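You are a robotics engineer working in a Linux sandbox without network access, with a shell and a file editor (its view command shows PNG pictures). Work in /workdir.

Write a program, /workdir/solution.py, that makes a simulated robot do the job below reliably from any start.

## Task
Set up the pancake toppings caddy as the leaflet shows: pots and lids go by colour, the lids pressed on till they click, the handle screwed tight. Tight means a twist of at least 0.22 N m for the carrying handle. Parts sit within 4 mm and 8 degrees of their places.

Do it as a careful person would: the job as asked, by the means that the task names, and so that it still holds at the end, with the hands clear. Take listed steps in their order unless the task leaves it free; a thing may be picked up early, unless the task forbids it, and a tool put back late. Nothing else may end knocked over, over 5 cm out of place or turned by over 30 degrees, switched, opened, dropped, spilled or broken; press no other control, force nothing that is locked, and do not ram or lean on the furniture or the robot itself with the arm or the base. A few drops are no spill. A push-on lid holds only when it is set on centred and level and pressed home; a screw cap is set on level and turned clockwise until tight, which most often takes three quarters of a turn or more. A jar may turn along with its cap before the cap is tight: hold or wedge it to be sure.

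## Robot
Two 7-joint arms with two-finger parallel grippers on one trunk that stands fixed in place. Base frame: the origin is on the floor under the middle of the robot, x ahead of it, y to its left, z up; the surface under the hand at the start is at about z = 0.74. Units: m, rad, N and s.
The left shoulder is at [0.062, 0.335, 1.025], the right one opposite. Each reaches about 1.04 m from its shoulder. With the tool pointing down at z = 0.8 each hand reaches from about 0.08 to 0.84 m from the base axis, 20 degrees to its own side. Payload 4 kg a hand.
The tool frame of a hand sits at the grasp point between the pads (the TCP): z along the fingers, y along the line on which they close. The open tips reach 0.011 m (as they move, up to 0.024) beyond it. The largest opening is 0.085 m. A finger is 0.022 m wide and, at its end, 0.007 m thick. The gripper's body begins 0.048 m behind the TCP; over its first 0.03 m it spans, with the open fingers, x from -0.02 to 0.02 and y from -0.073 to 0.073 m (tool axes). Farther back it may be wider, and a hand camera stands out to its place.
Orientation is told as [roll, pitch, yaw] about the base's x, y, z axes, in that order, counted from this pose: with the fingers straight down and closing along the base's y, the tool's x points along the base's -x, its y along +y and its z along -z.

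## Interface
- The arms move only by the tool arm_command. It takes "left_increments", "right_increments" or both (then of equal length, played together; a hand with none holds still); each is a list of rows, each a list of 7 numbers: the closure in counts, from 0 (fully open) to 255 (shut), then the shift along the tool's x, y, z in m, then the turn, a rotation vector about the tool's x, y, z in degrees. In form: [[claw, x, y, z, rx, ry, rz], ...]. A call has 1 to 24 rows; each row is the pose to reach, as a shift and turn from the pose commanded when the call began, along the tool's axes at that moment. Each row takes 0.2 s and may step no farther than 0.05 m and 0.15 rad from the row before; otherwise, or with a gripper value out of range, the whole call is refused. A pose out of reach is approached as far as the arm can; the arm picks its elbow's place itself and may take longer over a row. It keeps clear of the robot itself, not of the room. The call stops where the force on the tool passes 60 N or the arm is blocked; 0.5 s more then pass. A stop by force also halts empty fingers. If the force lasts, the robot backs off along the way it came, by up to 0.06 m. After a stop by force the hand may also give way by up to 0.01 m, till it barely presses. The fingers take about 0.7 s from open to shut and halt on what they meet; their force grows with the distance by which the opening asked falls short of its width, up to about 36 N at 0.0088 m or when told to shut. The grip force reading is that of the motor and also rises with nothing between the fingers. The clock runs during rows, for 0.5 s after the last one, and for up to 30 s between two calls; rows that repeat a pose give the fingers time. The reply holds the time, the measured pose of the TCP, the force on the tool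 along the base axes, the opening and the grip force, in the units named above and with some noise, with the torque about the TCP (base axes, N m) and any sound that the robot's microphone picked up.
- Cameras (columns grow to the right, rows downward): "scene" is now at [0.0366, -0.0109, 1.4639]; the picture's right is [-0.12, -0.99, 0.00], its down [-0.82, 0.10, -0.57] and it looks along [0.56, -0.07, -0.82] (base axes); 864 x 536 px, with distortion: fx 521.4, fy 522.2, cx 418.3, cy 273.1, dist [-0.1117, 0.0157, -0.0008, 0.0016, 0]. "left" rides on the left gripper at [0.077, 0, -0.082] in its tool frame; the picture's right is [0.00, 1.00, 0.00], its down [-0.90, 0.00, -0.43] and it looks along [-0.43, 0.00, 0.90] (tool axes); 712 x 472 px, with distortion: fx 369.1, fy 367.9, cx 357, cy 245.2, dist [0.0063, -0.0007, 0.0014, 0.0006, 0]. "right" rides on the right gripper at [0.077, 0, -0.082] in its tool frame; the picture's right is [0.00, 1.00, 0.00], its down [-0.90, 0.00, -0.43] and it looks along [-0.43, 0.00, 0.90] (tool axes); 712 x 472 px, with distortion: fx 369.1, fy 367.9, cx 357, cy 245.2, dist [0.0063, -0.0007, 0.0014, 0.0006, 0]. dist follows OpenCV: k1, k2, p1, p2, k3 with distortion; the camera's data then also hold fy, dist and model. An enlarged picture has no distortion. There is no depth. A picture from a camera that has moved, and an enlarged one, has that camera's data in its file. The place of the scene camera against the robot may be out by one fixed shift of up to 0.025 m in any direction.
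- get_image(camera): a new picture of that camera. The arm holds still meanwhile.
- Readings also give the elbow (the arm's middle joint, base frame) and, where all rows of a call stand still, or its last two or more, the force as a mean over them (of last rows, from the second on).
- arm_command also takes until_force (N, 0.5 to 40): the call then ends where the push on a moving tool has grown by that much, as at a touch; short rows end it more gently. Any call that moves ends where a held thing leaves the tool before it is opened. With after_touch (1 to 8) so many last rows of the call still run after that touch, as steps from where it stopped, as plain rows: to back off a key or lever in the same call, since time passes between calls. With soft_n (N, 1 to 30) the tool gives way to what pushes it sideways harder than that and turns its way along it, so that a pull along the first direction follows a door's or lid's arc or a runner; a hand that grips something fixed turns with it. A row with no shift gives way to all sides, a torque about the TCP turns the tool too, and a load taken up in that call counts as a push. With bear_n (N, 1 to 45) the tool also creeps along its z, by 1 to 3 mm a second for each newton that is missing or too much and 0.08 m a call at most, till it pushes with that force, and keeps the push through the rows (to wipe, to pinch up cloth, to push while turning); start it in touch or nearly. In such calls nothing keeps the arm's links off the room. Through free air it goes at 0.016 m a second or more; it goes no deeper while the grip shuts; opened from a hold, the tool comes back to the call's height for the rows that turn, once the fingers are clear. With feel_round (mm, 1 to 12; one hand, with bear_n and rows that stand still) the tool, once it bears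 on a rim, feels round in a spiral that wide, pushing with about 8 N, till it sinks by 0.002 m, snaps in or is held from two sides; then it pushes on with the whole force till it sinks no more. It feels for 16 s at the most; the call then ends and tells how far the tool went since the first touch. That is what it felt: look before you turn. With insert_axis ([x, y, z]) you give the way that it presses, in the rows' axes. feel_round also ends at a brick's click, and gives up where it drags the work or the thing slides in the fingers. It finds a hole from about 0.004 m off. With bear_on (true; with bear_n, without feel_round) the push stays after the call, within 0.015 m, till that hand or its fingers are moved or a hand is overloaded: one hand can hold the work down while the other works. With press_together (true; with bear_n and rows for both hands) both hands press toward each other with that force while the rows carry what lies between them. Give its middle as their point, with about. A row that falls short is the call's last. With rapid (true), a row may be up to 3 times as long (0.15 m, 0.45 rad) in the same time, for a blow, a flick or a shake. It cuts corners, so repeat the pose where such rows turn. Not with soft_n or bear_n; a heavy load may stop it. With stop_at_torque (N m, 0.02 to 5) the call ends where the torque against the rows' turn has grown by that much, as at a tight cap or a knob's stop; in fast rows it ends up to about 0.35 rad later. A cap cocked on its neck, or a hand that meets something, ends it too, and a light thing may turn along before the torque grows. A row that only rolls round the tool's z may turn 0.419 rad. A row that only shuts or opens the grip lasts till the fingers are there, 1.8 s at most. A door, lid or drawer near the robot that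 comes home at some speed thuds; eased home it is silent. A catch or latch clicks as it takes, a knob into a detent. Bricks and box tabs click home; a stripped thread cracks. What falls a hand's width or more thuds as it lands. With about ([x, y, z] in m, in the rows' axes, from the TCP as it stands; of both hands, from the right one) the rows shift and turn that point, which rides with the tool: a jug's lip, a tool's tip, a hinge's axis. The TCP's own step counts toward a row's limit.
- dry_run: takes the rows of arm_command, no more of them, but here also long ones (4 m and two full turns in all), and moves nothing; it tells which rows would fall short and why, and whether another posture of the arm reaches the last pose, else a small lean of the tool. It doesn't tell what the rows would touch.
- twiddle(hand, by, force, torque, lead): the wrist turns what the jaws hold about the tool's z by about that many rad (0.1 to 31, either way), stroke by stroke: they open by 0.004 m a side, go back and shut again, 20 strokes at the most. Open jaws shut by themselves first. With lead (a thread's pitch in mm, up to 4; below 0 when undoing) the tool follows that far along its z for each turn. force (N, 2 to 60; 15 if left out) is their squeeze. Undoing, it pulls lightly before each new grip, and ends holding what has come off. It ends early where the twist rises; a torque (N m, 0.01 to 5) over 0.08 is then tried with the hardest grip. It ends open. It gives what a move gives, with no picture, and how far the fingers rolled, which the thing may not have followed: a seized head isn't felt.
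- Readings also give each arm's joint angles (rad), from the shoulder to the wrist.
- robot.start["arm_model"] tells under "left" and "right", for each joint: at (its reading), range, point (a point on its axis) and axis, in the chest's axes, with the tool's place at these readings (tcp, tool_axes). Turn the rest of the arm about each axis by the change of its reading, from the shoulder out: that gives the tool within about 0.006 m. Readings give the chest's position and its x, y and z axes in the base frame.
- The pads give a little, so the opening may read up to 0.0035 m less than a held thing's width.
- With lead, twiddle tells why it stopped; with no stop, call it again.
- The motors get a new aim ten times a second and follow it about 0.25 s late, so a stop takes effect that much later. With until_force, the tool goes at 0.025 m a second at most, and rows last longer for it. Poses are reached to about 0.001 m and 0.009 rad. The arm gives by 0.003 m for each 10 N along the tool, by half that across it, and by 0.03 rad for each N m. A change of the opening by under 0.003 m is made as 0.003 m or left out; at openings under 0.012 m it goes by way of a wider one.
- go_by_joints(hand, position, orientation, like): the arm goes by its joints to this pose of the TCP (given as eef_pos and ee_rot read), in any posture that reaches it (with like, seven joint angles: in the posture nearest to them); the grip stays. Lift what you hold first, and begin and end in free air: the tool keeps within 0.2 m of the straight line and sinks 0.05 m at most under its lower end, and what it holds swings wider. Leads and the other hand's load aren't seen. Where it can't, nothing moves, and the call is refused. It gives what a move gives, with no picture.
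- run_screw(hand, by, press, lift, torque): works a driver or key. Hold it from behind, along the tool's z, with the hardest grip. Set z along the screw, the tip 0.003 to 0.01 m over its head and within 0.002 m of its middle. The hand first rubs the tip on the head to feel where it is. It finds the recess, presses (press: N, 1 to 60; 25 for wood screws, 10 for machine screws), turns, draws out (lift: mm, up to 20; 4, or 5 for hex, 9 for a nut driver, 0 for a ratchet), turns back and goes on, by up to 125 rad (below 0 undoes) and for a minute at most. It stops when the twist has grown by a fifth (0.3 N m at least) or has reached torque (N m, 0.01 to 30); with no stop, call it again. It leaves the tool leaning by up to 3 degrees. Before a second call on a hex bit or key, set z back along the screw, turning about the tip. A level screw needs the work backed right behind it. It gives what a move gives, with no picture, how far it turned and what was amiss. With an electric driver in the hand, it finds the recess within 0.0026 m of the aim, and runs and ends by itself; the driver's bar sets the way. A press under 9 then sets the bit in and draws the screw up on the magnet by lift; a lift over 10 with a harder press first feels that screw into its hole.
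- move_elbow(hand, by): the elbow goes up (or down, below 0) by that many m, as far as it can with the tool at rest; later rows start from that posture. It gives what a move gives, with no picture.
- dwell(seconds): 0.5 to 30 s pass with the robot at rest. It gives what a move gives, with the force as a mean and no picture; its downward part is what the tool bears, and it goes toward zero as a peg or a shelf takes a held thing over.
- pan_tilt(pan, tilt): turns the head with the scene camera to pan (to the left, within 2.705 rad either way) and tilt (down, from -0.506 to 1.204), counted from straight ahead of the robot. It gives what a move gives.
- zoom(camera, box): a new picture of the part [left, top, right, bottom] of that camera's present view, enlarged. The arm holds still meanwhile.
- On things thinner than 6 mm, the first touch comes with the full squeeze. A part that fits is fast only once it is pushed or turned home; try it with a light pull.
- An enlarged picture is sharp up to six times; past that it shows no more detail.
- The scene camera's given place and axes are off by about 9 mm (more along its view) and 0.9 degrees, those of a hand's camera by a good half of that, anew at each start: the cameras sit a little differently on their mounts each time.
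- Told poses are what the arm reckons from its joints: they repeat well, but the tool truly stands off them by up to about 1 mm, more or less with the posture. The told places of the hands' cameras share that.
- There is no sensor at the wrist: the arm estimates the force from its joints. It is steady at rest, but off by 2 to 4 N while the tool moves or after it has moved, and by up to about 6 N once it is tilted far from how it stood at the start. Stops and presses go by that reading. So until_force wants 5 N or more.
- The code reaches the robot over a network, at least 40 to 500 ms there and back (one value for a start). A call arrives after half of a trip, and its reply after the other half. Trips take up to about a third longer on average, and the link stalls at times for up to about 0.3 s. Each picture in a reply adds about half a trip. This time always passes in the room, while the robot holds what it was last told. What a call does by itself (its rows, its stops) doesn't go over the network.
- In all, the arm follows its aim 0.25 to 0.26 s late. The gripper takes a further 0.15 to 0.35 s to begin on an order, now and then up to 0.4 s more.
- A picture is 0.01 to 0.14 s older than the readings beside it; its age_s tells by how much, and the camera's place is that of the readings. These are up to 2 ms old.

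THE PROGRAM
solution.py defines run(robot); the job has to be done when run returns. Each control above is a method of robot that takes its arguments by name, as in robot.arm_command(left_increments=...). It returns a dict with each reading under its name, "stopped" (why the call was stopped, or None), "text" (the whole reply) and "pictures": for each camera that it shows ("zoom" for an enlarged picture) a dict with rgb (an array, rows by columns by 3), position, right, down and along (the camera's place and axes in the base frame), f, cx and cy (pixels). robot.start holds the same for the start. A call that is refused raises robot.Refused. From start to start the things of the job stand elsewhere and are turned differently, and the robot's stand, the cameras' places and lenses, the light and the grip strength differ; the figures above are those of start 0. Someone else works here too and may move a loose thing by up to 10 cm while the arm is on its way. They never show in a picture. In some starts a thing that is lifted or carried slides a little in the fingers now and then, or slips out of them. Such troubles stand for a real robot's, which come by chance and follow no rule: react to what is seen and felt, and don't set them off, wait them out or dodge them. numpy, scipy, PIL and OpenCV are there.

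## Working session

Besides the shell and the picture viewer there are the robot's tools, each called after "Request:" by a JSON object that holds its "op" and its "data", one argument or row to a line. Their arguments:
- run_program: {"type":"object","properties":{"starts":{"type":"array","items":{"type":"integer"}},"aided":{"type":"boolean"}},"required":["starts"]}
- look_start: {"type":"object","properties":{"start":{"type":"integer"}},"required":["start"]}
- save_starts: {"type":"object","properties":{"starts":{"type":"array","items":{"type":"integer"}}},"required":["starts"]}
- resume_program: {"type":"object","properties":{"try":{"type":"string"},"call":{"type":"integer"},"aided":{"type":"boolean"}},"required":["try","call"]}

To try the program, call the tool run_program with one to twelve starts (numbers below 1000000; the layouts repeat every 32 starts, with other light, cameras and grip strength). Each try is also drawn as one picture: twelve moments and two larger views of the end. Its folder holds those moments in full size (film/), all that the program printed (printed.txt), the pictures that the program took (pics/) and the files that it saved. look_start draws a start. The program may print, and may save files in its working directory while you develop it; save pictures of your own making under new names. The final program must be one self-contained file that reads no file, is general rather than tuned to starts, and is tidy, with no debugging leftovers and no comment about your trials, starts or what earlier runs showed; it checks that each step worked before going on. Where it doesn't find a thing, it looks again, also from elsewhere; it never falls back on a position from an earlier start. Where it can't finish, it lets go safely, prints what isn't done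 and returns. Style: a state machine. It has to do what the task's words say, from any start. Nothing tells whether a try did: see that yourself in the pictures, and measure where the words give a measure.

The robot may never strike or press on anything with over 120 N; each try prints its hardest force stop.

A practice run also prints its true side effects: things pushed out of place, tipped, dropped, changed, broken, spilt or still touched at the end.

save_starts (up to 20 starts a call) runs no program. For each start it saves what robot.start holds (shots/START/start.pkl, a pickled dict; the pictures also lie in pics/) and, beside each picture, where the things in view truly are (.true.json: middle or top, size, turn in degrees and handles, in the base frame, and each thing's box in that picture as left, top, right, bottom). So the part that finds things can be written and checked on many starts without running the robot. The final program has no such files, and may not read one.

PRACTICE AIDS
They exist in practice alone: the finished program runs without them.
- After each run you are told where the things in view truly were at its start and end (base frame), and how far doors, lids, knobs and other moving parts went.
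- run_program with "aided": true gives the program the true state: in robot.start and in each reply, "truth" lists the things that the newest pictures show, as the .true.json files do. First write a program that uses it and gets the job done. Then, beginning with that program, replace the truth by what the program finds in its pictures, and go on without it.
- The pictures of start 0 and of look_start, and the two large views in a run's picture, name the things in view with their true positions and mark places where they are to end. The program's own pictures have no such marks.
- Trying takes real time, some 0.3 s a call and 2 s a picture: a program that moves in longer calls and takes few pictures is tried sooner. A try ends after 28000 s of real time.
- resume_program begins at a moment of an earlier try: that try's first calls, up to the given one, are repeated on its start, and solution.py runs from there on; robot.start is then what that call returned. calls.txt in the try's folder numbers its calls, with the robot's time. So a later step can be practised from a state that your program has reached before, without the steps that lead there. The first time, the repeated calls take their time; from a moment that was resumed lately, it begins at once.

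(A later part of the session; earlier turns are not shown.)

Request:
{"op": "run_program", "data": {
  "starts": [16,17,18,19,20,21]
}}

```text
start 16: the program ran to its end; ended at 2818 s after 1062 calls; force stops 0; side effects: none; picture: runs/031_start16/film.png
truly, at the start (base frame, m): marble cooler middle [0.577, 0.053, 0.783], turned -178.0 degrees; ice pack middle [0.735, 0.18, 0.748], turned 0.0 degrees; ice pack middle [0.735, 0.02, 0.748], turned 0.0 degrees; sour cream pot middle [0.75, -0.236, 0.766], turned -30.0 degrees; apple sauce pot middle [0.63, -0.126, 0.766], turned -90.0 degrees; chives pot middle [0.719, -0.136, 0.766], turned -85.0 degrees; cranberry pot middle [0.654, -0.248, 0.766], turned -148.0 degrees; caddy deck middle [0.481, 0.272, 0.754], turned 6.0 degrees; topping spoon middle [0.701, 0.534, 0.809], turned -80.0 degrees; topping spoon middle [0.71, 0.485, 0.809], turned -80.0 degrees; topping spoon middle [0.718, 0.436, 0.809], turned -80.0 degrees; topping spoon middle [0.727, 0.386, 0.809], turned -80.0 degrees; blue pot lid middle [0.672, -0.385, 0.752], turned 138.0 degrees; yellow pot lid middle [0.413, -0.223, 0.752], turned 143.0 degrees; green pot lid middle [0.458, -0.388, 0.752], turned 45.0 degrees; red pot lid middle [0.326, -0.03, 0.752], turned 151.0 degrees
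truly, at the end (base frame, m): marble cooler middle [0.577, 0.053, 0.783], turned -178.0 degrees; sour cream pot middle [0.526, 0.09, 0.797], turned -77.0 degrees; apple sauce pot middle [0.625, 0.094, 0.797], turned -78.0 degrees; chives pot middle [0.53, 0.012, 0.797], turned -61.0 degrees; cranberry pot middle [0.629, 0.016, 0.797], turned -180.0 degrees; caddy deck middle [0.577, 0.053, 0.799], turned 2.0 degrees; topping spoon middle [0.671, 0.096, 0.815], turned 2.0 degrees; topping spoon middle [0.674, 0.018, 0.815], turned 3.0 degrees; topping spoon middle [0.48, 0.088, 0.815], turned 2.0 degrees; topping spoon middle [0.484, 0.01, 0.815], turned 2.0 degrees; blue pot lid middle [0.526, 0.09, 0.828], turned 162.0 degrees; yellow pot lid middle [0.625, 0.094, 0.828], turned -168.0 degrees; green pot lid middle [0.53, 0.012, 0.828], turned 91.0 degrees; red pot lid middle [0.629, 0.016, 0.828], turned 173.0 degrees; carrying handle middle [0.577, 0.053, 0.846], turned 154.0 degrees; end cap middle [0.505, 0.595, 0.748], turned -90.0 degrees
spoon: left arm: stopped in row 10 (left hand): the held thing left the tool; the commanded pose is now the measured one
spoon: no grip gets it to its place
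spoon: left arm: stopped in row 6 (left hand): the held thing left the tool; the commanded pose is now the measured one
spoon: left arm: stopped in row 1 (left hand): the held thing left the tool; the commanded pose is now the measured one
spoon: the fingers shut to 2 mm
spoon: no grip gets it to its place
The caddy is set up.

start 17: the program ran to its end; ended at 1139 s after 630 calls; force stops 0; side effects: none; picture: runs/031_start17/film.png
truly, at the start (base frame, m): marble cooler middle [0.469, 0.014, 0.783], turned -138.0 degrees; ice pack middle [0.705, 0.071, 0.748], turned 15.0 degrees; ice pack middle [0.735, -0.08, 0.748], turned 0.0 degrees; sour cream pot middle [0.749, -0.299, 0.766], turned 114.0 degrees; apple sauce pot middle [0.615, -0.205, 0.766], turned -113.0 degrees; chives pot middle [0.696, -0.196, 0.766], turned -91.0 degrees; cranberry pot middle [0.618, -0.324, 0.766], turned -55.0 degrees; caddy deck middle [0.539, 0.309, 0.754], turned 161.0 degrees; topping spoon middle [0.727, 0.414, 0.809], turned -89.0 degrees; topping spoon middle [0.728, 0.364, 0.809], turned -89.0 degrees; topping spoon middle [0.729, 0.314, 0.809], turned -89.0 degrees; topping spoon middle [0.73, 0.264, 0.809], turned -89.0 degrees; blue pot lid middle [0.867, -0.338, 0.752], turned -75.0 degrees; yellow pot lid middle [0.393, -0.201, 0.752], turned 89.0 degrees; green pot lid middle [0.558, -0.426, 0.752], turned 148.0 degrees; red pot lid middle [0.522, -0.253, 0.752], turned 165.0 degrees
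truly, at the end (base frame, m): marble cooler middle [0.469, 0.014, 0.783], turned -138.0 degrees; ice pack middle [0.432, -0.02, 0.762], turned -137.0 degrees; sour cream pot middle [0.407, 0.011, 0.797], turned 112.0 degrees; apple sauce pot middle [0.48, 0.076, 0.797], turned -92.0 degrees; chives pot middle [0.458, -0.048, 0.797], turned -62.0 degrees; cranberry pot middle [0.531, 0.018, 0.797], turned -55.0 degrees; caddy deck middle [0.469, 0.014, 0.799], turned 42.0 degrees; topping spoon middle [0.513, 0.107, 0.815], turned 42.0 degrees; topping spoon middle [0.565, 0.049, 0.815], turned 41.0 degrees; topping spoon middle [0.372, -0.02, 0.815], turned 40.0 degrees; topping spoon middle [0.424, -0.078, 0.815], turned 45.0 degrees; blue pot lid middle [0.407, 0.011, 0.828], turned -62.0 degrees; yellow pot lid middle [0.48, 0.076, 0.828], turned 91.0 degrees; green pot lid middle [0.458, -0.048, 0.828], turned -167.0 degrees; red pot lid middle [0.531, 0.018, 0.828], turned -163.0 degrees; carrying handle middle [0.469, 0.014, 0.846], turned -122.0 degrees
yellow lid: it is no longer between the fingers
The caddy is set up.

start 18: the program ran to its end; ended at 2253 s after 1105 calls; force stops 0; side effects: none; picture: runs/031_start18/film.png
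truly, at the start (base frame, m): marble cooler middle [0.497, -0.02, 0.783], turned -14.0 degrees; ice pack middle [0.743, 0.088, 0.748], turned 5.0 degrees; ice pack middle [0.72, -0.069, 0.748], turned -26.0 degrees; sour cream pot middle [0.775, -0.283, 0.766], turned -165.0 degrees; apple sauce pot middle [0.621, -0.199, 0.766], turned -106.0 degrees; chives pot middle [0.729, -0.186, 0.766], turned -94.0 degrees; cranberry pot middle [0.656, -0.292, 0.766], turned -70.0 degrees; caddy deck middle [0.463, 0.241, 0.754], turned -95.0 degrees; topping spoon middle [0.663, 0.417, 0.809], turned -93.0 degrees; topping spoon middle [0.66, 0.367, 0.809], turned -93.0 degrees; topping spoon middle [0.658, 0.317, 0.809], turned -93.0 degrees; topping spoon middle [0.655, 0.267, 0.809], turned -93.0 degrees; blue pot lid middle [0.851, -0.429, 0.752], turned -88.0 degrees; yellow pot lid middle [0.569, -0.29, 0.752], turned -94.0 degrees; green pot lid middle [0.52, -0.418, 0.752], turned -88.0 degrees; red pot lid middle [0.429, -0.2, 0.752], turned 42.0 degrees
truly, at the end (base frame, m): marble cooler middle [0.494, -0.02, 0.783], turned -14.0 degrees; ice pack middle [0.445, -0.008, 0.762], turned -15.0 degrees; sour cream pot middle [0.534, -0.072, 0.797], turned 138.0 degrees; apple sauce pot middle [0.435, -0.045, 0.797], turned -95.0 degrees; chives pot middle [0.552, 0.005, 0.797], turned -74.0 degrees; cranberry pot middle [0.455, 0.03, 0.797], turned 58.0 degrees; caddy deck middle [0.494, -0.021, 0.799], turned 165.0 degrees; topping spoon middle [0.575, -0.083, 0.815], turned 166.0 degrees; topping spoon middle [0.392, -0.035, 0.815], turned 165.0 degrees; topping spoon middle [0.412, 0.041, 0.815], turned 166.0 degrees; topping spoon middle [0.595, -0.007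, 0.815], turned 166.0 degrees; blue pot lid middle [0.534, -0.072, 0.828], turned -120.0 degrees; yellow pot lid middle [0.435, -0.045, 0.828], turned -76.0 degrees; green pot lid middle [0.552, 0.005, 0.828], turned -54.0 degrees; red pot lid middle [0.455, 0.03, 0.828], turned 63.0 degrees; carrying handle middle [0.494, -0.02, 0.846], turned -79.0 degrees
ice pack: it sits askew
ice pack: it sits askew
ice pack: the fingers touched something on the way down
ice pack: it is no longer between the fingers
handle: the handle is not where it was
handle: the handle is not where it was
handle: the handle is not where it was
handle: the handle is not where it was
handle: the handle is not where it was
handle: the handle is not where it was
handle: the handle is not where it was
handle: the handle is not where it was
handle: the handle is not where it was
The caddy is set up.

start 19: the program ran to its end; ended at 689 s after 324 calls; force stops 0; side effects: none; picture: runs/031_start19/film.png
truly, at the start (base frame, m): marble cooler middle [0.572, -0.07, 0.783], turned -180.0 degrees; ice pack middle [0.686, 0.103, 0.748], turned 97.0 degrees; ice pack middle [0.735, -0.08, 0.748], turned 0.0 degrees; sour cream pot middle [0.668, -0.385, 0.766], turned 87.0 degrees; apple sauce pot middle [0.545, -0.215, 0.766], turned -138.0 degrees; chives pot middle [0.722, -0.24, 0.766], turned -62.0 degrees; cranberry pot middle [0.634, -0.277, 0.766], turned -109.0 degrees; caddy deck middle [0.46, 0.264, 0.754], turned 2.0 degrees; topping spoon middle [0.746, 0.441, 0.809], turned -102.0 degrees; topping spoon middle [0.736, 0.392, 0.809], turned -102.0 degrees; topping spoon middle [0.726, 0.343, 0.809], turned -102.0 degrees; topping spoon middle [0.715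, 0.294, 0.809], turned -102.0 degrees; blue pot lid middle [0.819, -0.48, 0.752], turned -16.0 degrees; yellow pot lid middle [0.437, -0.373, 0.752], turned 94.0 degrees; green pot lid middle [0.549, -0.416, 0.752], turned -28.0 degrees; red pot lid middle [0.437, -0.233, 0.752], turned -125.0 degrees
truly, at the end (base frame, m): marble cooler middle [0.572, -0.07, 0.783], turned -180.0 degrees; ice pack middle [0.622, -0.071, 0.762], turned 1.0 degrees; ice pack middle [0.724, -0.119, 0.748], turned -1.0 degrees; sour cream pot middle [0.668, -0.385, 0.766], turned 87.0 degrees; apple sauce pot middle [0.545, -0.215, 0.766], turned -138.0 degrees; chives pot middle [0.722, -0.24, 0.766], turned -62.0 degrees; cranberry pot middle [0.634, -0.277, 0.766], turned -109.0 degrees; caddy deck middle [0.46, 0.264, 0.754], turned 2.0 degrees; topping spoon middle [0.746, 0.441, 0.809], turned -102.0 degrees; topping spoon middle [0.736, 0.392, 0.809], turned -102.0 degrees; topping spoon middle [0.726, 0.343, 0.809], turned -102.0 degrees; topping spoon middle [0.715, 0.294, 0.809], turned -102.0 degrees; blue pot lid middle [0.819, -0.48, 0.752], turned -16.0 degrees; yellow pot lid middle [0.437, -0.373, 0.752], turned 94.0 degrees; green pot lid middle [0.549, -0.416, 0.752], turned -28.0 degrees; red pot lid middle [0.437, -0.233, 0.752], turned -125.0 degrees
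ice pack: no grip gets it to its place
ice pack: no grip gets it to its place
ice pack: no grip gets it to its place
ice pack: no grip gets it to its place
ice pack: no grip gets it to its place
ice pack: no grip gets it to its place
ice pack: no grip gets it to its place
ice pack: no grip gets it to its place
ice pack: no grip gets it to its place
ice pack: no grip gets it to its place
Not done: ice pack, deck, handle, red pot, green pot, yellow pot, blue pot, red lid, green lid, yellow lid, blue lid, spoon, spoon, spoon, spoon

start 20: the program ran to its end; ended at 985 s after 539 calls; force stops 0; side effects: none; picture: runs/031_start20/film.png
truly, at the start (base frame, m): marble cooler middle [0.56, -0.051, 0.783], turned -174.0 degrees; ice pack middle [0.73, 0.073, 0.748], turned 1.0 degrees; ice pack middle [0.728, -0.074, 0.748], turned -2.0 degrees; sour cream pot middle [0.851, -0.3, 0.766], turned -174.0 degrees; apple sauce pot middle [0.607, -0.19, 0.766], turned -91.0 degrees; chives pot middle [0.721, -0.248, 0.766], turned 166.0 degrees; cranberry pot middle [0.61, -0.293, 0.766], turned -78.0 degrees; caddy deck middle [0.503, 0.3, 0.754], turned -176.0 degrees; topping spoon middle [0.69, 0.432, 0.809], turned -90.0 degrees; topping spoon middle [0.69, 0.382, 0.809], turned -90.0 degrees; topping spoon middle [0.691, 0.332, 0.809], turned -90.0 degrees; topping spoon middle [0.691, 0.282, 0.809], turned -90.0 degrees; blue pot lid middle [0.751, -0.372, 0.752], turned 67.0 degrees; yellow pot lid middle [0.504, -0.289, 0.752], turned -85.0 degrees; green pot lid middle [0.65, -0.42, 0.752], turned 152.0 degrees; red pot lid middle [0.472, -0.205, 0.752], turned -95.0 degrees
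truly, at the end (base frame, m): marble cooler middle [0.56, -0.051, 0.783], turned -174.0 degrees; ice pack middle [0.511, -0.055, 0.762], turned 6.0 degrees; sour cream pot middle [0.615, -0.085, 0.797], turned -48.0 degrees; apple sauce pot middle [0.515, -0.096, 0.797], turned -76.0 degrees; chives pot middle [0.606, -0.008, 0.797], turned -171.0 degrees; cranberry pot middle [0.507, -0.018, 0.797], turned -113.0 degrees; caddy deck middle [0.561, -0.051, 0.799], turned -173.0 degrees; topping spoon middle [0.462, -0.023, 0.815], turned -174.0 degrees; topping spoon middle [0.471, -0.101, 0.815], turned -173.0 degrees; topping spoon middle [0.651, -0.002, 0.815], turned -174.0 degrees; topping spoon middle [0.66, -0.079, 0.815], turned -174.0 degrees; blue pot lid middle [0.615, -0.085, 0.828], turned 91.0 degrees; yellow pot lid middle [0.515, -0.096, 0.828], turned -74.0 degrees; green pot lid middle [0.606, -0.008, 0.828], turned -172.0 degrees; red pot lid middle [0.507, -0.018, 0.828], turned -131.0 degrees; carrying handle middle [0.56, -0.051, 0.846], turned 21.0 degrees
The caddy is set up.

start 21: the program ran to its end; ended at 1529 s after 574 calls; force stops 0; side effects: none; picture: runs/031_start21/film.png
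truly, at the start (base frame, m): marble cooler middle [0.561, -0.006, 0.783], turned -3.0 degrees; ice pack middle [0.731, 0.077, 0.748], turned -7.0 degrees; ice pack middle [0.742, -0.077, 0.748], turned -2.0 degrees; sour cream pot middle [0.747, -0.299, 0.766], turned -90.0 degrees; apple sauce pot middle [0.616, -0.219, 0.766], turned -72.0 degrees; chives pot middle [0.719, -0.216, 0.766], turned -113.0 degrees; cranberry pot middle [0.583, -0.309, 0.766], turned -78.0 degrees; caddy deck middle [0.502, 0.316, 0.754], turned -61.0 degrees; topping spoon middle [0.733, 0.406, 0.809], turned -92.0 degrees; topping spoon middle [0.731, 0.356, 0.809], turned -92.0 degrees; topping spoon middle [0.73, 0.306, 0.809], turned -92.0 degrees; topping spoon middle [0.728, 0.256, 0.809], turned -92.0 degrees; blue pot lid middle [0.739, -0.391, 0.752], turned -114.0 degrees; yellow pot lid middle [0.428, -0.285, 0.752], turned 63.0 degrees; green pot lid middle [0.49, -0.433, 0.752], turned -115.0 degrees; red pot lid middle [0.341, -0.043, 0.752], turned 59.0 degrees
truly, at the end (base frame, m): marble cooler middle [0.561, -0.006, 0.783], turned -3.0 degrees; ice pack middle [0.611, -0.008, 0.762], turned -3.0 degrees; ice pack middle [0.511, -0.003, 0.762], turned -3.0 degrees; sour cream pot middle [0.747, -0.299, 0.766], turned -90.0 degrees; apple sauce pot middle [0.616, -0.219, 0.766], turned -72.0 degrees; chives pot middle [0.719, -0.216, 0.766], turned -113.0 degrees; cranberry pot middle [0.583, -0.309, 0.766], turned -78.0 degrees; caddy deck middle [0.56, -0.005, 0.799], turned -3.0 degrees; topping spoon middle [0.733, 0.406, 0.809], turned -92.0 degrees; topping spoon middle [0.731, 0.356, 0.809], turned -92.0 degrees; topping spoon middle [0.73, 0.306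, 0.809], turned -92.0 degrees; topping spoon middle [0.728, 0.256, 0.809], turned -92.0 degrees; blue pot lid middle [0.739, -0.391, 0.752], turned -114.0 degrees; yellow pot lid middle [0.428, -0.285, 0.752], turned 63.0 degrees; green pot lid middle [0.49, -0.433, 0.752], turned -115.0 degrees; red pot lid middle [0.341, -0.043, 0.752], turned 59.0 degrees
deck: left arm: stopped in row 12 (left hand): the held thing left the tool; the commanded pose is now the measured one
deck: the left hand finds no place to look from
deck: the right hand finds no place to look from
deck: the left hand finds no place to look from
deck: the left hand finds no place to look from
deck: the right hand finds no place to look from
deck: the left hand finds no place to look from
deck: the left hand finds no place to look from
deck: the right hand finds no place to look from
deck: the right hand finds no place to look from
Not done: deck, handle, red pot, green pot, yellow pot, blue pot, red lid, green lid, yellow lid, blue lid, spoon, spoon, spoon, spoon
```

```bash
cd /workdir; cat dev/show.sh; echo; grep -v "^[0-9|]*   fit\|calib" runs/031_start19/log.txt | cut -c1-220 | head -90
```

```text
#!/bin/bash
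# show.sh run from to [grep -v pattern]
awk -F'|' -v a=$2 -v b=$3 '$1+0>=a && $1+0<=b' /workdir/runs/$1/log.txt | grep -vE "${4:-CHOOSE|GRASP|INSERT|STOP touch|cpu}" | sed -E 's/^([0-9]+)\|[0-9]+ +/\1 /; s/fit conf/c/' | cut -c1-150

0|0 CALIBRATE  
4|10   cand leaflet None 0.69/178@(836.0 -13.0) 0.65/178@(845.0 -11.2) 0.62/177@(818.8 -17.0)
4|10   cand deck None 0.38/182@(479.2 278.3) 0.16/174@(503.6 -392.4) 0.16/158@(744.0 -306.3)
4|10   cand spoon rack None 0.91/110@(761.3 401.8) 0.90/110@(761.3 401.7) 0.76/110@(745.7 329.2)
4|10   cand cooler None 0.69/381@(591.6 -62.4) 0.69/381@(591.6 -62.3) 0.66/384@(586.1 -62.5)
4|10   cand ice pack None 0.97/34@(710.4 116.6) 0.80/20@(763.5 -72.8) 0.30/33@(742.5 121.0)
4|10   cand ice pack None 0.95/19@(761.0 -73.6) 0.80/20@(763.5 -72.8) 0.00/23@(788.0 -99.0)
4|10   cand red lid None 1.00/24@(451.8 -233.3) 0.79/24@(690.7 -291.9)
4|10   cand green lid None 0.92/24@(567.0 -417.8) 0.75/24@(787.7 -250.7)
4|10   cand yellow lid None 1.00/24@(451.9 -375.9)
4|10   cand blue lid None 0.81/21@(841.9 -478.0)
4|10   cand handle None 0.91/23@(741.3 263.3) 0.56/32@(794.9 290.8) 0.39/33@(829.7 293.2)
4|10   cand red pot None 0.75/24@(655.3 -276.6) 0.00/24@(688.8 -291.0)
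4|10   cand green pot None 0.75/24@(746.1 -237.8) 0.00/24@(779.0 -249.0)
4|10   cand yellow pot None 0.75/24@(563.2 -214.0) 0.03/24@(596.1 -228.7)
4|10   cand blue pot None 0.50/24@(693.4 -385.3) 0.00/22@(611.0 -96.0) 0.00/24@(512.0 -24.0)
27|75   cpu 10
27|75 SURVEY  
29|82   cand leaflet None 0.94/179@(800.2 -19.3) 0.93/179@(801.0 -19.0) 0.57/178@(782.4 -24.2)
30|82   cand leaflet 0.13431497075367466 0.83/212@(798.1 -19.7) 0.82/212@(798.2 -19.7)
30|82   cand spoon rack None 0.98/115@(731.5 369.1) 0.79/113@(735.9 390.1) 0.78/114@(723.5 330.3)
31|82   cand spoon rack 0.06396007055186853 0.92/347@(730.3 368.2) 0.61/342@(718.0 309.2) 0.52/341@(722.2 329.4)
31|82   cand cooler None 0.78/412@(570.2 -71.1) 0.78/412@(570.1 -71.1) 0.55/358@(633.8 -70.6)
32|82   cand cooler 0.07494998332221295 0.70/844@(568.8 -71.5) 0.70/843@(569.4 -71.5) 0.60/772@(629.7 -70.9)
32|82   cand ice pack None 1.00/20@(734.3 -79.8) 1.00/20@(734.0 -79.8) 0.49/20@(733.9 -51.0)
33|82   cand ice pack 0.04 0.97/88@(732.7 -79.9) 0.18/88@(732.8 -60.7) 0.03/103@(753.8 -80.4)
33|82   cand red lid None 1.00/24@(437.6 -233.8)
34|82   cand red lid 0.04 0.99/120@(436.0 -234.0)
34|82   cand green lid None 1.00/24@(549.7 -415.2) 0.67/24@(760.4 -252.6)
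35|82   cand green lid 0.04 1.00/105@(548.0 -415.0)
35|82   cand yellow lid None 1.00/24@(437.5 -373.3)
36|82   cand yellow lid 0.04 1.00/116@(436.2 -373.3)
36|82   cand blue lid None 0.82/22@(815.8 -474.6)
37|82   cand blue lid 0.04 0.94/82@(815.9 -477.2)
37|82   cand handle None 0.89/27@(699.1 239.2) 0.58/12@(987.0 240.1) 0.56/34@(535.2 603.6)
38|82   cand handle 0.04 0.72/74@(697.9 237.7) 0.27/77@(788.0 288.2) 0.26/81@(673.4 222.7)
38|82   cand red pot None 0.79/24@(632.3 -276.0) 0.03/24@(653.4 -288.0)
39|82   cand red pot 0.04 0.79/86@(633.3 -277.4) 0.15/85@(647.4 -281.5)
39|82   cand green pot None 0.79/24@(719.5 -238.8) 0.00/24@(749.0 -246.0) 0.00/24@(779.0 -261.0)
40|82   cand green pot 0.04 0.76/80@(721.0 -240.5) 0.06/77@(759.6 -247.0)
40|82   cand yellow pot None 0.83/24@(543.2 -214.6) 0.00/24@(577.9 -229.1) 0.00/24@(524.0 489.0)
41|82   cand yellow pot 0.04 0.79/95@(544.3 -215.9) 0.04/91@(584.9 -232.7)
41|82   cand blue pot None 0.58/24@(670.3 -383.4) 0.00/20@(590.0 -102.0) 0.00/24@(494.0 -30.0)
42|82   cand blue pot 0.04 0.78/81@(666.3 -384.0)
42|82   cpu 8
42|82 CHOOSE  
43|82 APPROACH ice pack left cost 1.1 w54 yaw -173 lean 0 final True from (687.4 103.2 748.5) to (618.8 -71.0 754.0)
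51|117 GRASP ice pack 
59|128 CARRY ice pack held (-3.0 0.0 0.6)0.0d gap 54.1
61|132   hold 
66|137 INSERT ice pack 
67|140     arm_command STOP touch  
69|142   lean sank 0.1 h 0.1
69|142 RELEASE ice pack at (0.5 0.6 0.1)0.4d F[-0.6 -0.9  0.2]
72|145 CHOOSE ice pack 
73|145 PUSH ice pack 
79|168     arm_command STOP touch  
81|172 SURVEY ice pack 
84|178   cand ice pack None 1.00/22@(722.5 -118.1) 0.56/25@(722.2 -146.4) 0.08/25@(762.2 -120.9)
85|178   cand ice pack 0.04 0.99/101@(721.3 -118.8) 0.13/111@(721.0 -140.1) 0.02/108@(743.3 -119.1)
85|178   cand red lid None 1.00/24@(437.6 -233.9)
86|178   cand red lid 0.04 1.00/120@(436.0 -234.0)
86|178   cand green lid None 0.88/24@(549.4 -414.8)
87|178   cand green lid 0.04 0.99/105@(548.0 -415.0)
87|178   cand yellow lid None 1.00/24@(437.5 -373.3)
88|178   cand yellow lid 0.04 1.00/116@(436.2 -373.2)
88|178   cand blue lid None 0.82/22@(815.8 -474.7)
89|178   cand blue lid 0.04 0.79/82@(815.3 -476.8)
89|178   cand handle None 0.89/27@(699.0 239.2) 0.53/34@(534.7 603.6) 0.42/11@(989.6 241.7)
90|178   cand handle 0.04 0.79/75@(697.7 237.6) 0.27/78@(673.6 222.5) 0.23/77@(784.5 291.1)
90|178   cand red pot None 0.83/24@(632.6 -276.1) 0.03/24@(653.4 -287.9)
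91|178   cand red pot 0.04 0.79/86@(633.3 -277.4) 0.13/84@(648.5 -280.8)
91|178   cand green pot None 0.79/24@(719.2 -238.7) 0.00/24@(752.0 -249.0) 0.00/24@(779.0 -261.0)
92|178   cand green pot 0.04 0.75/80@(721.0 -240.5) 0.05/77@(759.4 -255.2)
92|178   cand yellow pot None 0.88/24@(543.4 -214.6) 0.00/24@(575.6 -228.2) 0.00/24@(524.0 489.0)
93|178   cand yellow pot 0.04 0.80/95@(544.3 -215.9) 0.03/91@(585.1 -230.8)
93|178   cand blue pot None 0.54/24@(670.2 -383.6) 0.00/24@(494.0 -30.0) 0.00/24@(683.0 -279.0)
94|178   cand blue pot 0.04 0.78/81@(666.2 -384.1)
94|178 CHOOSE ice pack 
95|178 PUSH ice pack 
95|178 TROUBLE no grip gets it to its place
95|178 RECOVER ice pack 
95|178 SURVEY ice pack 
96|178   cand ice pack None 0.95/22@(722.6 -118.1) 0.07/25@(760.8 -121.2) 0.00/24@(761.0 -90.0)
104|210   exam ice pack 0.2 (722.6 -118.1) True (723.4 -118.4 748.5) 
108|226   cand red lid None 1.00/24@(437.6 -233.9)
109|226   cand red lid 0.04 1.00/120@(436.0 -234.0)
109|226   cand green lid None 0.96/24@(549.4 -415.0)
110|226   cand green lid 0.04 0.99/105@(548.0 -415.0)
110|226   cand yellow lid None 1.00/24@(437.6 -373.1)
```

View /workdir/runs/031_start19/film.png

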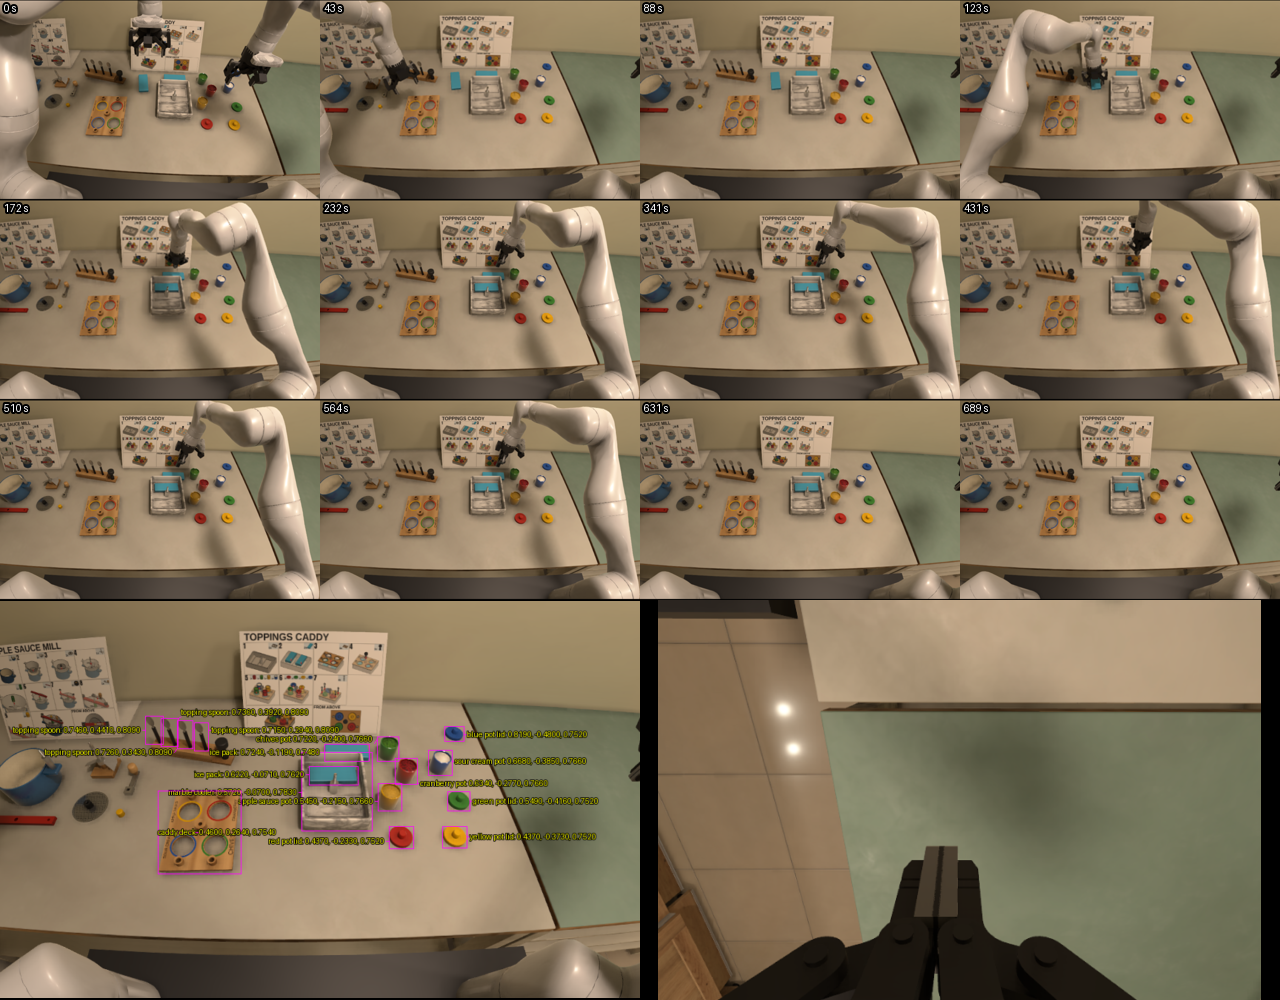

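```bash
cd /workdir; dev/show.sh 031_start21 60 330 "cand .*(lid|pot|handle)|CHOOSE|cpu" | head -90
```

```text
61 APPROACH ice pack left cost 1.6 w54 yaw 83 lean 0 final True from (729.6 76.8 748.5) to (610.6 -8.1 754.0)
65 c cooler 0.79/1847 (0.4 -0.1 0.0)0.3d 
67 c ice pack 1.00/190 (1.5 -0.4 0.0)0.1d 
67 GRASP ice pack 
74 c ice pack 1.00/159 (0.2 0.1 0.0)0.0d 
74 c ice pack 0.99/349 (-0.1 -0.1 0.0)0.0d 
77 CARRY ice pack held (0.3 0.0 0.6)0.0d gap 54.0
79 hold 
79 c cooler 0.81/411 (0.1 0.2 0.0)0.2d 
80 INSERT ice pack 
81 arm_command STOP touch  
83 lean sank 0.0 h -0.0
83 RELEASE ice pack at (0.1 -0.3 -0.0)0.2d F[-0.4 -0.4  0.8]
86 c cooler 0.90/695 (-0.0 -0.4 0.0)0.2d 
87 APPROACH ice pack right cost 3.3 w54 yaw -92 lean 15 final True from (740.1 -76.5 748.5) to (511.2 -3.7 754.0)
94 c cooler 0.80/1631 (0.3 1.6 -0.0)0.2d 
96 c ice pack 1.00/186 (2.6 -1.5 0.0)0.1d 
96 GRASP ice pack 
103 c ice pack 0.99/165 (-0.2 0.9 -0.0)0.0d 
103 c ice pack 0.99/351 (0.0 -0.5 -0.0)0.0d 
106 CARRY ice pack held (-0.6 0.0 -0.3)0.0d gap 54.0
108 hold 
108 c cooler 0.91/268 (0.2 -0.3 -0.0)0.0d 
112 INSERT ice pack 
113 arm_command STOP touch  
115 lean sank 0.1 h 0.5
115 RELEASE ice pack at (-0.4 -0.4 0.5)0.4d F[-0.2 -0.7  1.4]
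118 c cooler 0.80/456 (0.1 0.2 -0.0)0.0d 
119 APPROACH deck left cost 0.7 w28 yaw 155 lean 0 final True from (502.5 316.3 754.3) to (561.7 -4.7 784.5)
126 c cooler 0.81/1321 (-0.5 -1.5 0.0)0.1d 
128 c deck 0.98/463 (-0.1 -0.3 -0.0)0.4d 
128 GRASP deck 
135 c deck 0.97/480 (0.1 0.1 -0.0)0.0d 
135 c deck 0.98/943 (-0.0 -0.0 -0.0)0.0d 
138 CARRY deck held (-0.1 0.0 -0.6)0.0d gap 28.0
140 SLID (-0.0 -0.0 9.7)0.5d
140 hold 
140 fit stay cooler 0.00/0 (0.0 0.0 0.0)0.0d 
141 fit meas cooler 0.49/228 (-1.6 -0.0 -0.0)0.0d 
143 hold 
143 fit stay cooler 0.00/0 (0.0 0.0 0.0)0.0d 
144 fit meas cooler 0.48/234 (-1.6 -0.0 0.0)0.1d 
149 INSERT deck 
150 arm_command STOP stopped in row 12 (left hand): the held thing left the tool; the commanded pose is now the measured one  
150 TROUBLE left arm: stopped in row 12 (left hand): the held thing left the tool; the commanded pose is now the measured one
150 RECOVER deck 
152 SURVEY deck 
155 c leaflet 0.88/187 (1.3 0.8 -0.0)0.3d 
155 cand deck None
163 exam deck 0.2 (561.8 -6.7) True (561.1 -3.8 798.5) 
170 exam deck 0.06 (561.1 -3.8) True (560.7 -4.0 798.3) 
170 c spoon rack 0.97/116 (0.9 0.8 -0.0)0.1d 
170 c cooler 0.28/84 (9.5 -8.2 -0.0)0.7d 
170 cand cooler None 0.38/92@(553.3 -7.5) 0.31/110@(572.0 -16.4) 0.29/205@(645.3 22.2)
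171 cand cooler 0.07494998332221295 0.43/118@(570.0 -10.3) 0.30/159@(576.6 2.6) 0.29/161@(561.7 8.4)
183 APPROACH deck left cost 0.1 w28 yaw 141 lean 0 final True from (560.7 -4.0 798.3) to (570.0 -10.3 784.5)
193 exam deck 0.06 (560.7 -4.0) True (560.5 -5.4 799.3) 
193 TROUBLE the left hand finds no place to look from
193 RECOVER deck 
193 SURVEY deck 
196 c leaflet 0.86/187 (0.3 0.3 -0.0)0.2d 
196 cand deck None
204 exam deck 0.2 (564.0 -22.2) True (560.7 -3.6 798.5) 
211 exam deck 0.06 (560.7 -3.6) True (560.7 -3.9 798.5) 
211 c spoon rack 0.99/116 (-0.0 -0.0 -0.0)0.0d 
211 c cooler 0.50/111 (2.1 20.3 0.0)2.4d 
221 APPROACH deck right cost 0.1 w28 yaw -111 lean 0 final True from (560.7 -3.9 798.5) to (572.1 10.0 784.5)
228 exam deck 0.06 (560.7 -3.9) True (560.6 -4.2 798.3) 
228 TROUBLE the right hand finds no place to look from
228 RECOVER deck 
228 SURVEY deck 
231 c leaflet 0.79/187 (0.0 0.1 -0.0)0.1d 
231 cand deck None
239 exam deck 0.2 (577.9 1.6) True (560.4 -5.2 799.5) 
246 exam deck 0.06 (560.4 -5.2) True (560.4 -5.4 799.0) 
246 c spoon rack 0.99/115 (0.0 0.1 -0.0)0.0d 
246 c cooler 0.25/100 (-1.1 -4.2 -0.0)0.3d 
246 cand cooler None 0.31/144@(553.7 -30.6) 0.26/116@(570.7 -25.8) 0.22/154@(636.6 -27.9)
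247 cand cooler 0.07494998332221295 0.20/302@(524.4 -10.6) 0.18/109@(596.9 -6.5) 0.13/175@(597.3 -16.8)
248 cand cooler 0.07494998332221295 0.42/132@(573.4 -0.2) 0.31/288@(521.6 -5.5) 0.15/159@(599.6 -14.4)
270 exam handle 0.06 (671.4 265.6) True (671.4 265.8 755.9) 
275 APPROACH deck left cost 0.1 w28 yaw 177 lean 0 final True from (560.4 -5.4 799.0) to (573.4 -0.2 784.5)
282 exam deck 0.06 (560.4 -5.4) True (560.3 -5.3 799.0) 
282 TROUBLE the left hand finds no place to look from
282 RECOVER deck 
282 SURVEY deck 
285 c leaflet 0.84/187 (-0.2 -0.3 -0.0)0.2d 
285 cand deck None
293 exam deck 0.2 (577.8 -11.2) True (560.6 -3.7 798.2) 
300 exam deck 0.06 (560.6 -3.7) True (561.0 -3.8 798.4) 
```

```bash
cd /workdir; dev/show.sh 031_start18 40 760 "cand .*(lid|pot)|CHOOSE|cpu|GRASP|INSERT|STOP touch" | head -150
```

```text
43 APPROACH ice pack right cost 1.3 w54 yaw -116 lean 0 final True from (721.2 -68.0 748.5) to (545.0 -31.9 754.0)
48 c cooler 0.80/1870 (1.0 0.9 0.0)0.0d 
50 c ice pack 0.87/186 (-0.4 -0.5 0.0)0.1d 
57 c ice pack 0.73/200 (-0.7 -1.9 0.0)0.1d 
57 c ice pack 0.75/385 (-0.0 0.0 0.0)0.0d 
60 CARRY ice pack held (-1.1 0.0 -0.2)0.0d gap 54.0
62 hold 
62 c cooler 0.81/498 (-0.6 -0.3 0.0)0.2d 
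66 lean sank 0.0 h 0.8
66 RELEASE ice pack at (-0.3 -0.2 0.8)0.1d F[1.4 1.3 0. ]
69 c cooler 0.72/774 (2.4 2.1 -0.0)0.2d 
69 TROUBLE it sits askew
69 RECOVER ice pack 
71 SURVEY ice pack 
73 c leaflet 0.92/179 (1.2 0.3 0.0)0.2d 
73 c deck 0.83/198 (0.0 0.0 -0.0)0.0d 
73 c spoon rack 0.99/106 (1.1 0.7 -0.0)0.1d 
73 c cooler 0.84/398 (-2.3 -2.4 0.0)0.0d 
73 c ice pack 1.00/39 (2.3 0.6 -0.0)0.1d 
77 cand handle None 1.00/40@(617.1 156.6) 0.49/9@(994.0 240.3) 0.46/35@(722.1 178.4)
78 cand handle 0.04 0.82/107@(616.5 155.8) 0.30/99@(714.7 186.6) 0.25/102@(628.0 158.3)
83 APPROACH ice pack right cost 1.3 w54 yaw -104 lean 0 final True from (543.0 -33.8 762.5) to (545.4 -31.6 754.0)
88 c cooler 0.78/1566 (0.5 0.4 0.0)0.1d 
90 c cooler 0.82/633 (-0.5 0.5 0.0)0.2d 
93 c cooler 0.64/260 (-0.0 0.2 0.0)0.1d 
93 c cooler 0.81/893 (-0.0 -0.2 0.0)0.0d 
96 CARRY ice pack held (0.6 0.0 0.9)0.0d gap 54.0
98 hold 
98 c cooler 0.85/311 (3.9 -1.1 -0.0)0.2d 
100 hold 
100 c cooler 0.85/314 (0.6 0.1 -0.0)0.1d 
108 lean sank 0.1 h 4.2
109 hold 
110 arm_command     [-0.0067, -0.0018, -0.0041] che
113 lean sank 0.0 h 0.2
113 RELEASE ice pack at (-7.4 -2.2 0.2)2.1d F[1.8 0.3 1.3]
116 c cooler 0.81/641 (-3.8 -1.2 0.0)0.7d 
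116 TROUBLE it sits askew
116 RECOVER ice pack 
118 SURVEY ice pack 
121 c leaflet 0.91/179 (-0.2 -0.1 0.0)0.1d 
121 c deck 0.82/198 (-0.1 -0.0 -0.0)0.0d 
121 c spoon rack 0.99/106 (-0.1 0.0 -0.0)0.0d 
121 c cooler 0.84/395 (-3.6 0.5 0.0)0.2d 
121 c ice pack 1.00/39 (-0.2 0.1 -0.0)0.1d 
125 cand handle None 1.00/40@(617.0 156.6) 0.49/10@(995.2 239.5) 0.43/35@(719.5 177.5)
126 cand handle 0.04 0.81/107@(616.5 155.8) 0.32/97@(718.1 178.8) 0.14/101@(626.6 157.9)
131 APPROACH ice pack right cost 1.6 w54 yaw -105 lean 0 final True from (539.1 -32.4 762.5) to (542.5 -32.5 754.0)
136 c cooler 0.73/1496 (0.6 0.3 0.0)0.2d 
138 c cooler 0.82/801 (-0.0 -0.3 0.0)0.7d 
145 c cooler 0.72/339 (-1.0 0.4 0.0)0.6d 
145 c cooler 0.81/1212 (0.7 0.5 0.0)0.1d 
148 CARRY ice pack held (0.7 0.0 1.0)0.0d gap 54.3
150 hold 
150 c cooler 0.59/515 (1.0 -1.4 -0.0)0.1d 
158 lean sank 0.1 h -0.1
158 RELEASE ice pack at (0.2 0.5 -0.1)0.3d F[ 2.3  0.6 -0.2]
161 c cooler 0.84/735 (0.5 1.2 0.0)0.0d 
162 APPROACH ice pack left cost 2.0 w54 yaw 95 lean 0 final True from (743.9 88.6 748.5) to (447.2 -7.6 754.0)
168 c cooler 0.79/1582 (-2.6 -0.8 -0.0)0.3d 
170 c ice pack 1.00/196 (-1.5 -1.1 0.0)0.6d 
172 TROUBLE the fingers touched something on the way down
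172 RECOVER ice pack 
174 SURVEY ice pack 
177 c leaflet 0.93/179 (0.4 0.1 0.0)0.1d 
177 c deck 0.84/198 (-0.0 0.1 -0.0)0.0d 
177 c spoon rack 0.99/106 (0.0 -0.1 -0.0)0.0d 
177 c cooler 0.84/392 (0.0 0.3 0.0)0.5d 
177 cand ice pack None 1.00/38@(753.0 146.2) 0.36/38@(755.3 117.4)
185 exam ice pack 0.2 (753.0 146.2) True (751.4 145.6 748.5) 
189 c ice pack 0.78/325 (-1.2 -0.3 -0.0)0.1d 
193 cand handle None 1.00/40@(617.0 156.6) 0.67/11@(993.0 243.0) 0.49/35@(718.7 178.0)
194 cand handle 0.04 0.81/107@(616.6 155.8) 0.36/97@(719.3 176.2) 0.09/102@(625.6 159.1)
199 APPROACH ice pack left cost 1.9 w54 yaw -86 lean 0 final True from (750.2 145.4 748.5) to (444.6 -8.2 754.0)
203 c cooler 0.77/1555 (0.1 -0.2 0.0)0.5d 
205 c ice pack 0.81/151 (1.3 0.6 0.0)0.1d 
212 c ice pack 0.25/139 (0.0 -0.2 0.0)0.0d 
212 fit is_g ice pack 0.25/139 (0.0 -0.2 0.0)0.0d 
212 TROUBLE it is no longer between the fingers
212 RECOVER ice pack 
214 SURVEY ice pack 
217 c leaflet 0.91/179 (-0.5 -0.1 0.0)0.2d 
217 c deck 0.82/198 (0.0 0.0 -0.0)0.0d 
217 c spoon rack 0.99/106 (0.0 0.1 -0.0)0.0d 
217 c cooler 0.84/392 (-0.2 0.3 0.0)0.5d 
217 cand ice pack None 1.00/38@(752.8 146.3) 0.44/38@(754.9 122.9)
225 exam ice pack 0.2 (752.8 146.3) True (751.3 145.3 748.5) 
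229 c ice pack 0.97/324 (0.3 0.1 0.0)0.0d 
233 cand handle None 1.00/40@(617.0 156.6) 0.64/14@(984.7 234.6) 0.51/35@(717.8 177.8)
234 cand handle 0.04 0.81/107@(616.5 155.8) 0.44/96@(722.4 168.0) 0.17/102@(627.6 159.3)
239 APPROACH ice pack left cost 2.4 w54 yaw 95 lean 0 final True from (751.6 145.4 748.5) to (444.5 -8.1 754.0)
243 c cooler 0.78/1555 (0.3 -0.5 -0.0)0.5d 
245 c ice pack 0.99/195 (-0.4 -0.1 0.0)0.1d 
252 c ice pack 0.90/156 (0.2 0.3 0.0)0.2d 
252 c ice pack 0.95/351 (-0.1 -0.2 0.0)0.1d 
255 CARRY ice pack held (0.6 0.0 0.4)0.0d gap 54.0
257 hold 
257 c cooler 0.90/288 (-0.2 0.1 0.0)0.1d 
265 lean sank -0.1 h -0.2
265 RELEASE ice pack at (-0.2 0.2 -0.2)0.3d F[-1.1  1.3  0.2]
268 c cooler 0.86/490 (0.5 -0.7 0.0)0.1d 
269 APPROACH deck left cost 0.6 w28 yaw -167 lean 0 final True from (463.2 241.4 754.3) to (493.7 -21.2 784.5)
273 c cooler 0.74/1359 (-0.2 0.8 -0.0)0.1d 
275 c deck 0.76/485 (0.2 -0.7 -0.0)0.3d 
278 c deck 0.92/476 (0.1 -0.2 0.0)0.0d 
278 c deck 0.86/959 (-0.0 0.0 0.0)0.0d 
281 CARRY deck held (0.0 0.0 0.2)0.0d gap 27.9
283 hold 
283 fit stay cooler 0.00/0 (0.0 0.0 0.0)0.0d 
284 fit meas cooler 0.57/243 (-0.2 -1.4 0.0)0.2d 
292 lean sank 0.1 h 0.1
292 RELEASE deck at (-0.0 -0.9 0.1)0.4d F[-0.4  1.2  0.5]
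296 APPROACH handle left cost 15.1 w36 yaw -174 lean 15 final False from (648.3 158.1 755.0) to (525.9 187.5 751.7)
302 exam handle 0.06 (648.3 158.1) True (648.0 157.9 755.9) 
304 c handle 0.75/81 (-0.1 -0.2 -0.0)0.0d 
308 c handle 0.99/112 (-0.6 -0.3 -0.0)0.1d 
308 c handle 0.90/193 (0.2 0.1 -0.0)0.0d 
311 CARRY handle held (0.0 0.0 0.2)0.0d gap 35.5
313 hold 
320 lean sank 0.0 h 0.6
320 RELEASE handle at (0.5 -0.2 0.6)0.4d F[1.4 1.2 0.6]
323 APPROACH handle left cost 9.9 w36 yaw -120 lean 27 final False from (510.0 160.0 755.9) to (510.0 160.0 740.0)
329 exam handle 0.06 (510.0 160.0) True (511.4 158.4 755.9) 
331 c handle 0.40/87 (0.4 -0.3 -0.0)0.0d 
331 TROUBLE the handle is not where it was
331 RECOVER handle 
333 SURVEY handle 
336 c leaflet 0.91/179 (0.2 0.4 0.0)0.1d 
336 c spoon rack 0.99/106 (-0.0 0.0 -0.0)0.0d 
336 c deck 0.88/194 (1.2 0.1 0.0)0.3d 
340 cand handle None 0.97/40@(526.8 187.0) 0.50/10@(990.4 241.6) 0.35/43@(511.0 162.6)
346 exam handle 0.2 (511.7 159.3) True (511.3 158.4 755.9) 
353 exam handle 0.06 (511.3 158.4) True (511.1 158.5 755.9) 
358 APPROACH handle left cost 10.4 w36 yaw -118 lean 27 final False from (511.1 158.5 755.9) to (510.0 160.0 740.0)
364 exam handle 0.06 (511.1 158.5) True (511.7 158.4 755.9) 
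367 c handle 0.40/87 (-0.1 -0.3 -0.0)0.6d 
367 TROUBLE the handle is not where it was
367 RECOVER handle 
369 SURVEY handle 
373 c leaflet 0.91/179 (0.7 -0.0 0.0)0.3d 
373 c spoon rack 0.99/107 (0.0 -0.0 -0.0)0.0d 
373 c deck 0.88/194 (-0.0 0.1 0.0)0.0d 
377 cand handle None 0.93/40@(527.0 186.9) 0.67/15@(982.6 235.1) 0.24/38@(519.0 145.2)
383 exam handle 0.2 (511.7 159.2) True (511.2 158.2 755.9) 
390 exam handle 0.06 (511.2 158.2) True (511.5 158.4 755.9) 
395 APPROACH handle left cost 10.9 w36 yaw -118 lean 27 final False from (511.5 158.4 755.9) to (510.0 160.0 740.0)
401 exam handle 0.06 (511.5 158.4) True (511.6 158.7 755.9) 
404 c handle 0.43/87 (0.0 -1.0 -0.0)0.4d 
404 TROUBLE the handle is not where it was
404 RECOVER handle 
```

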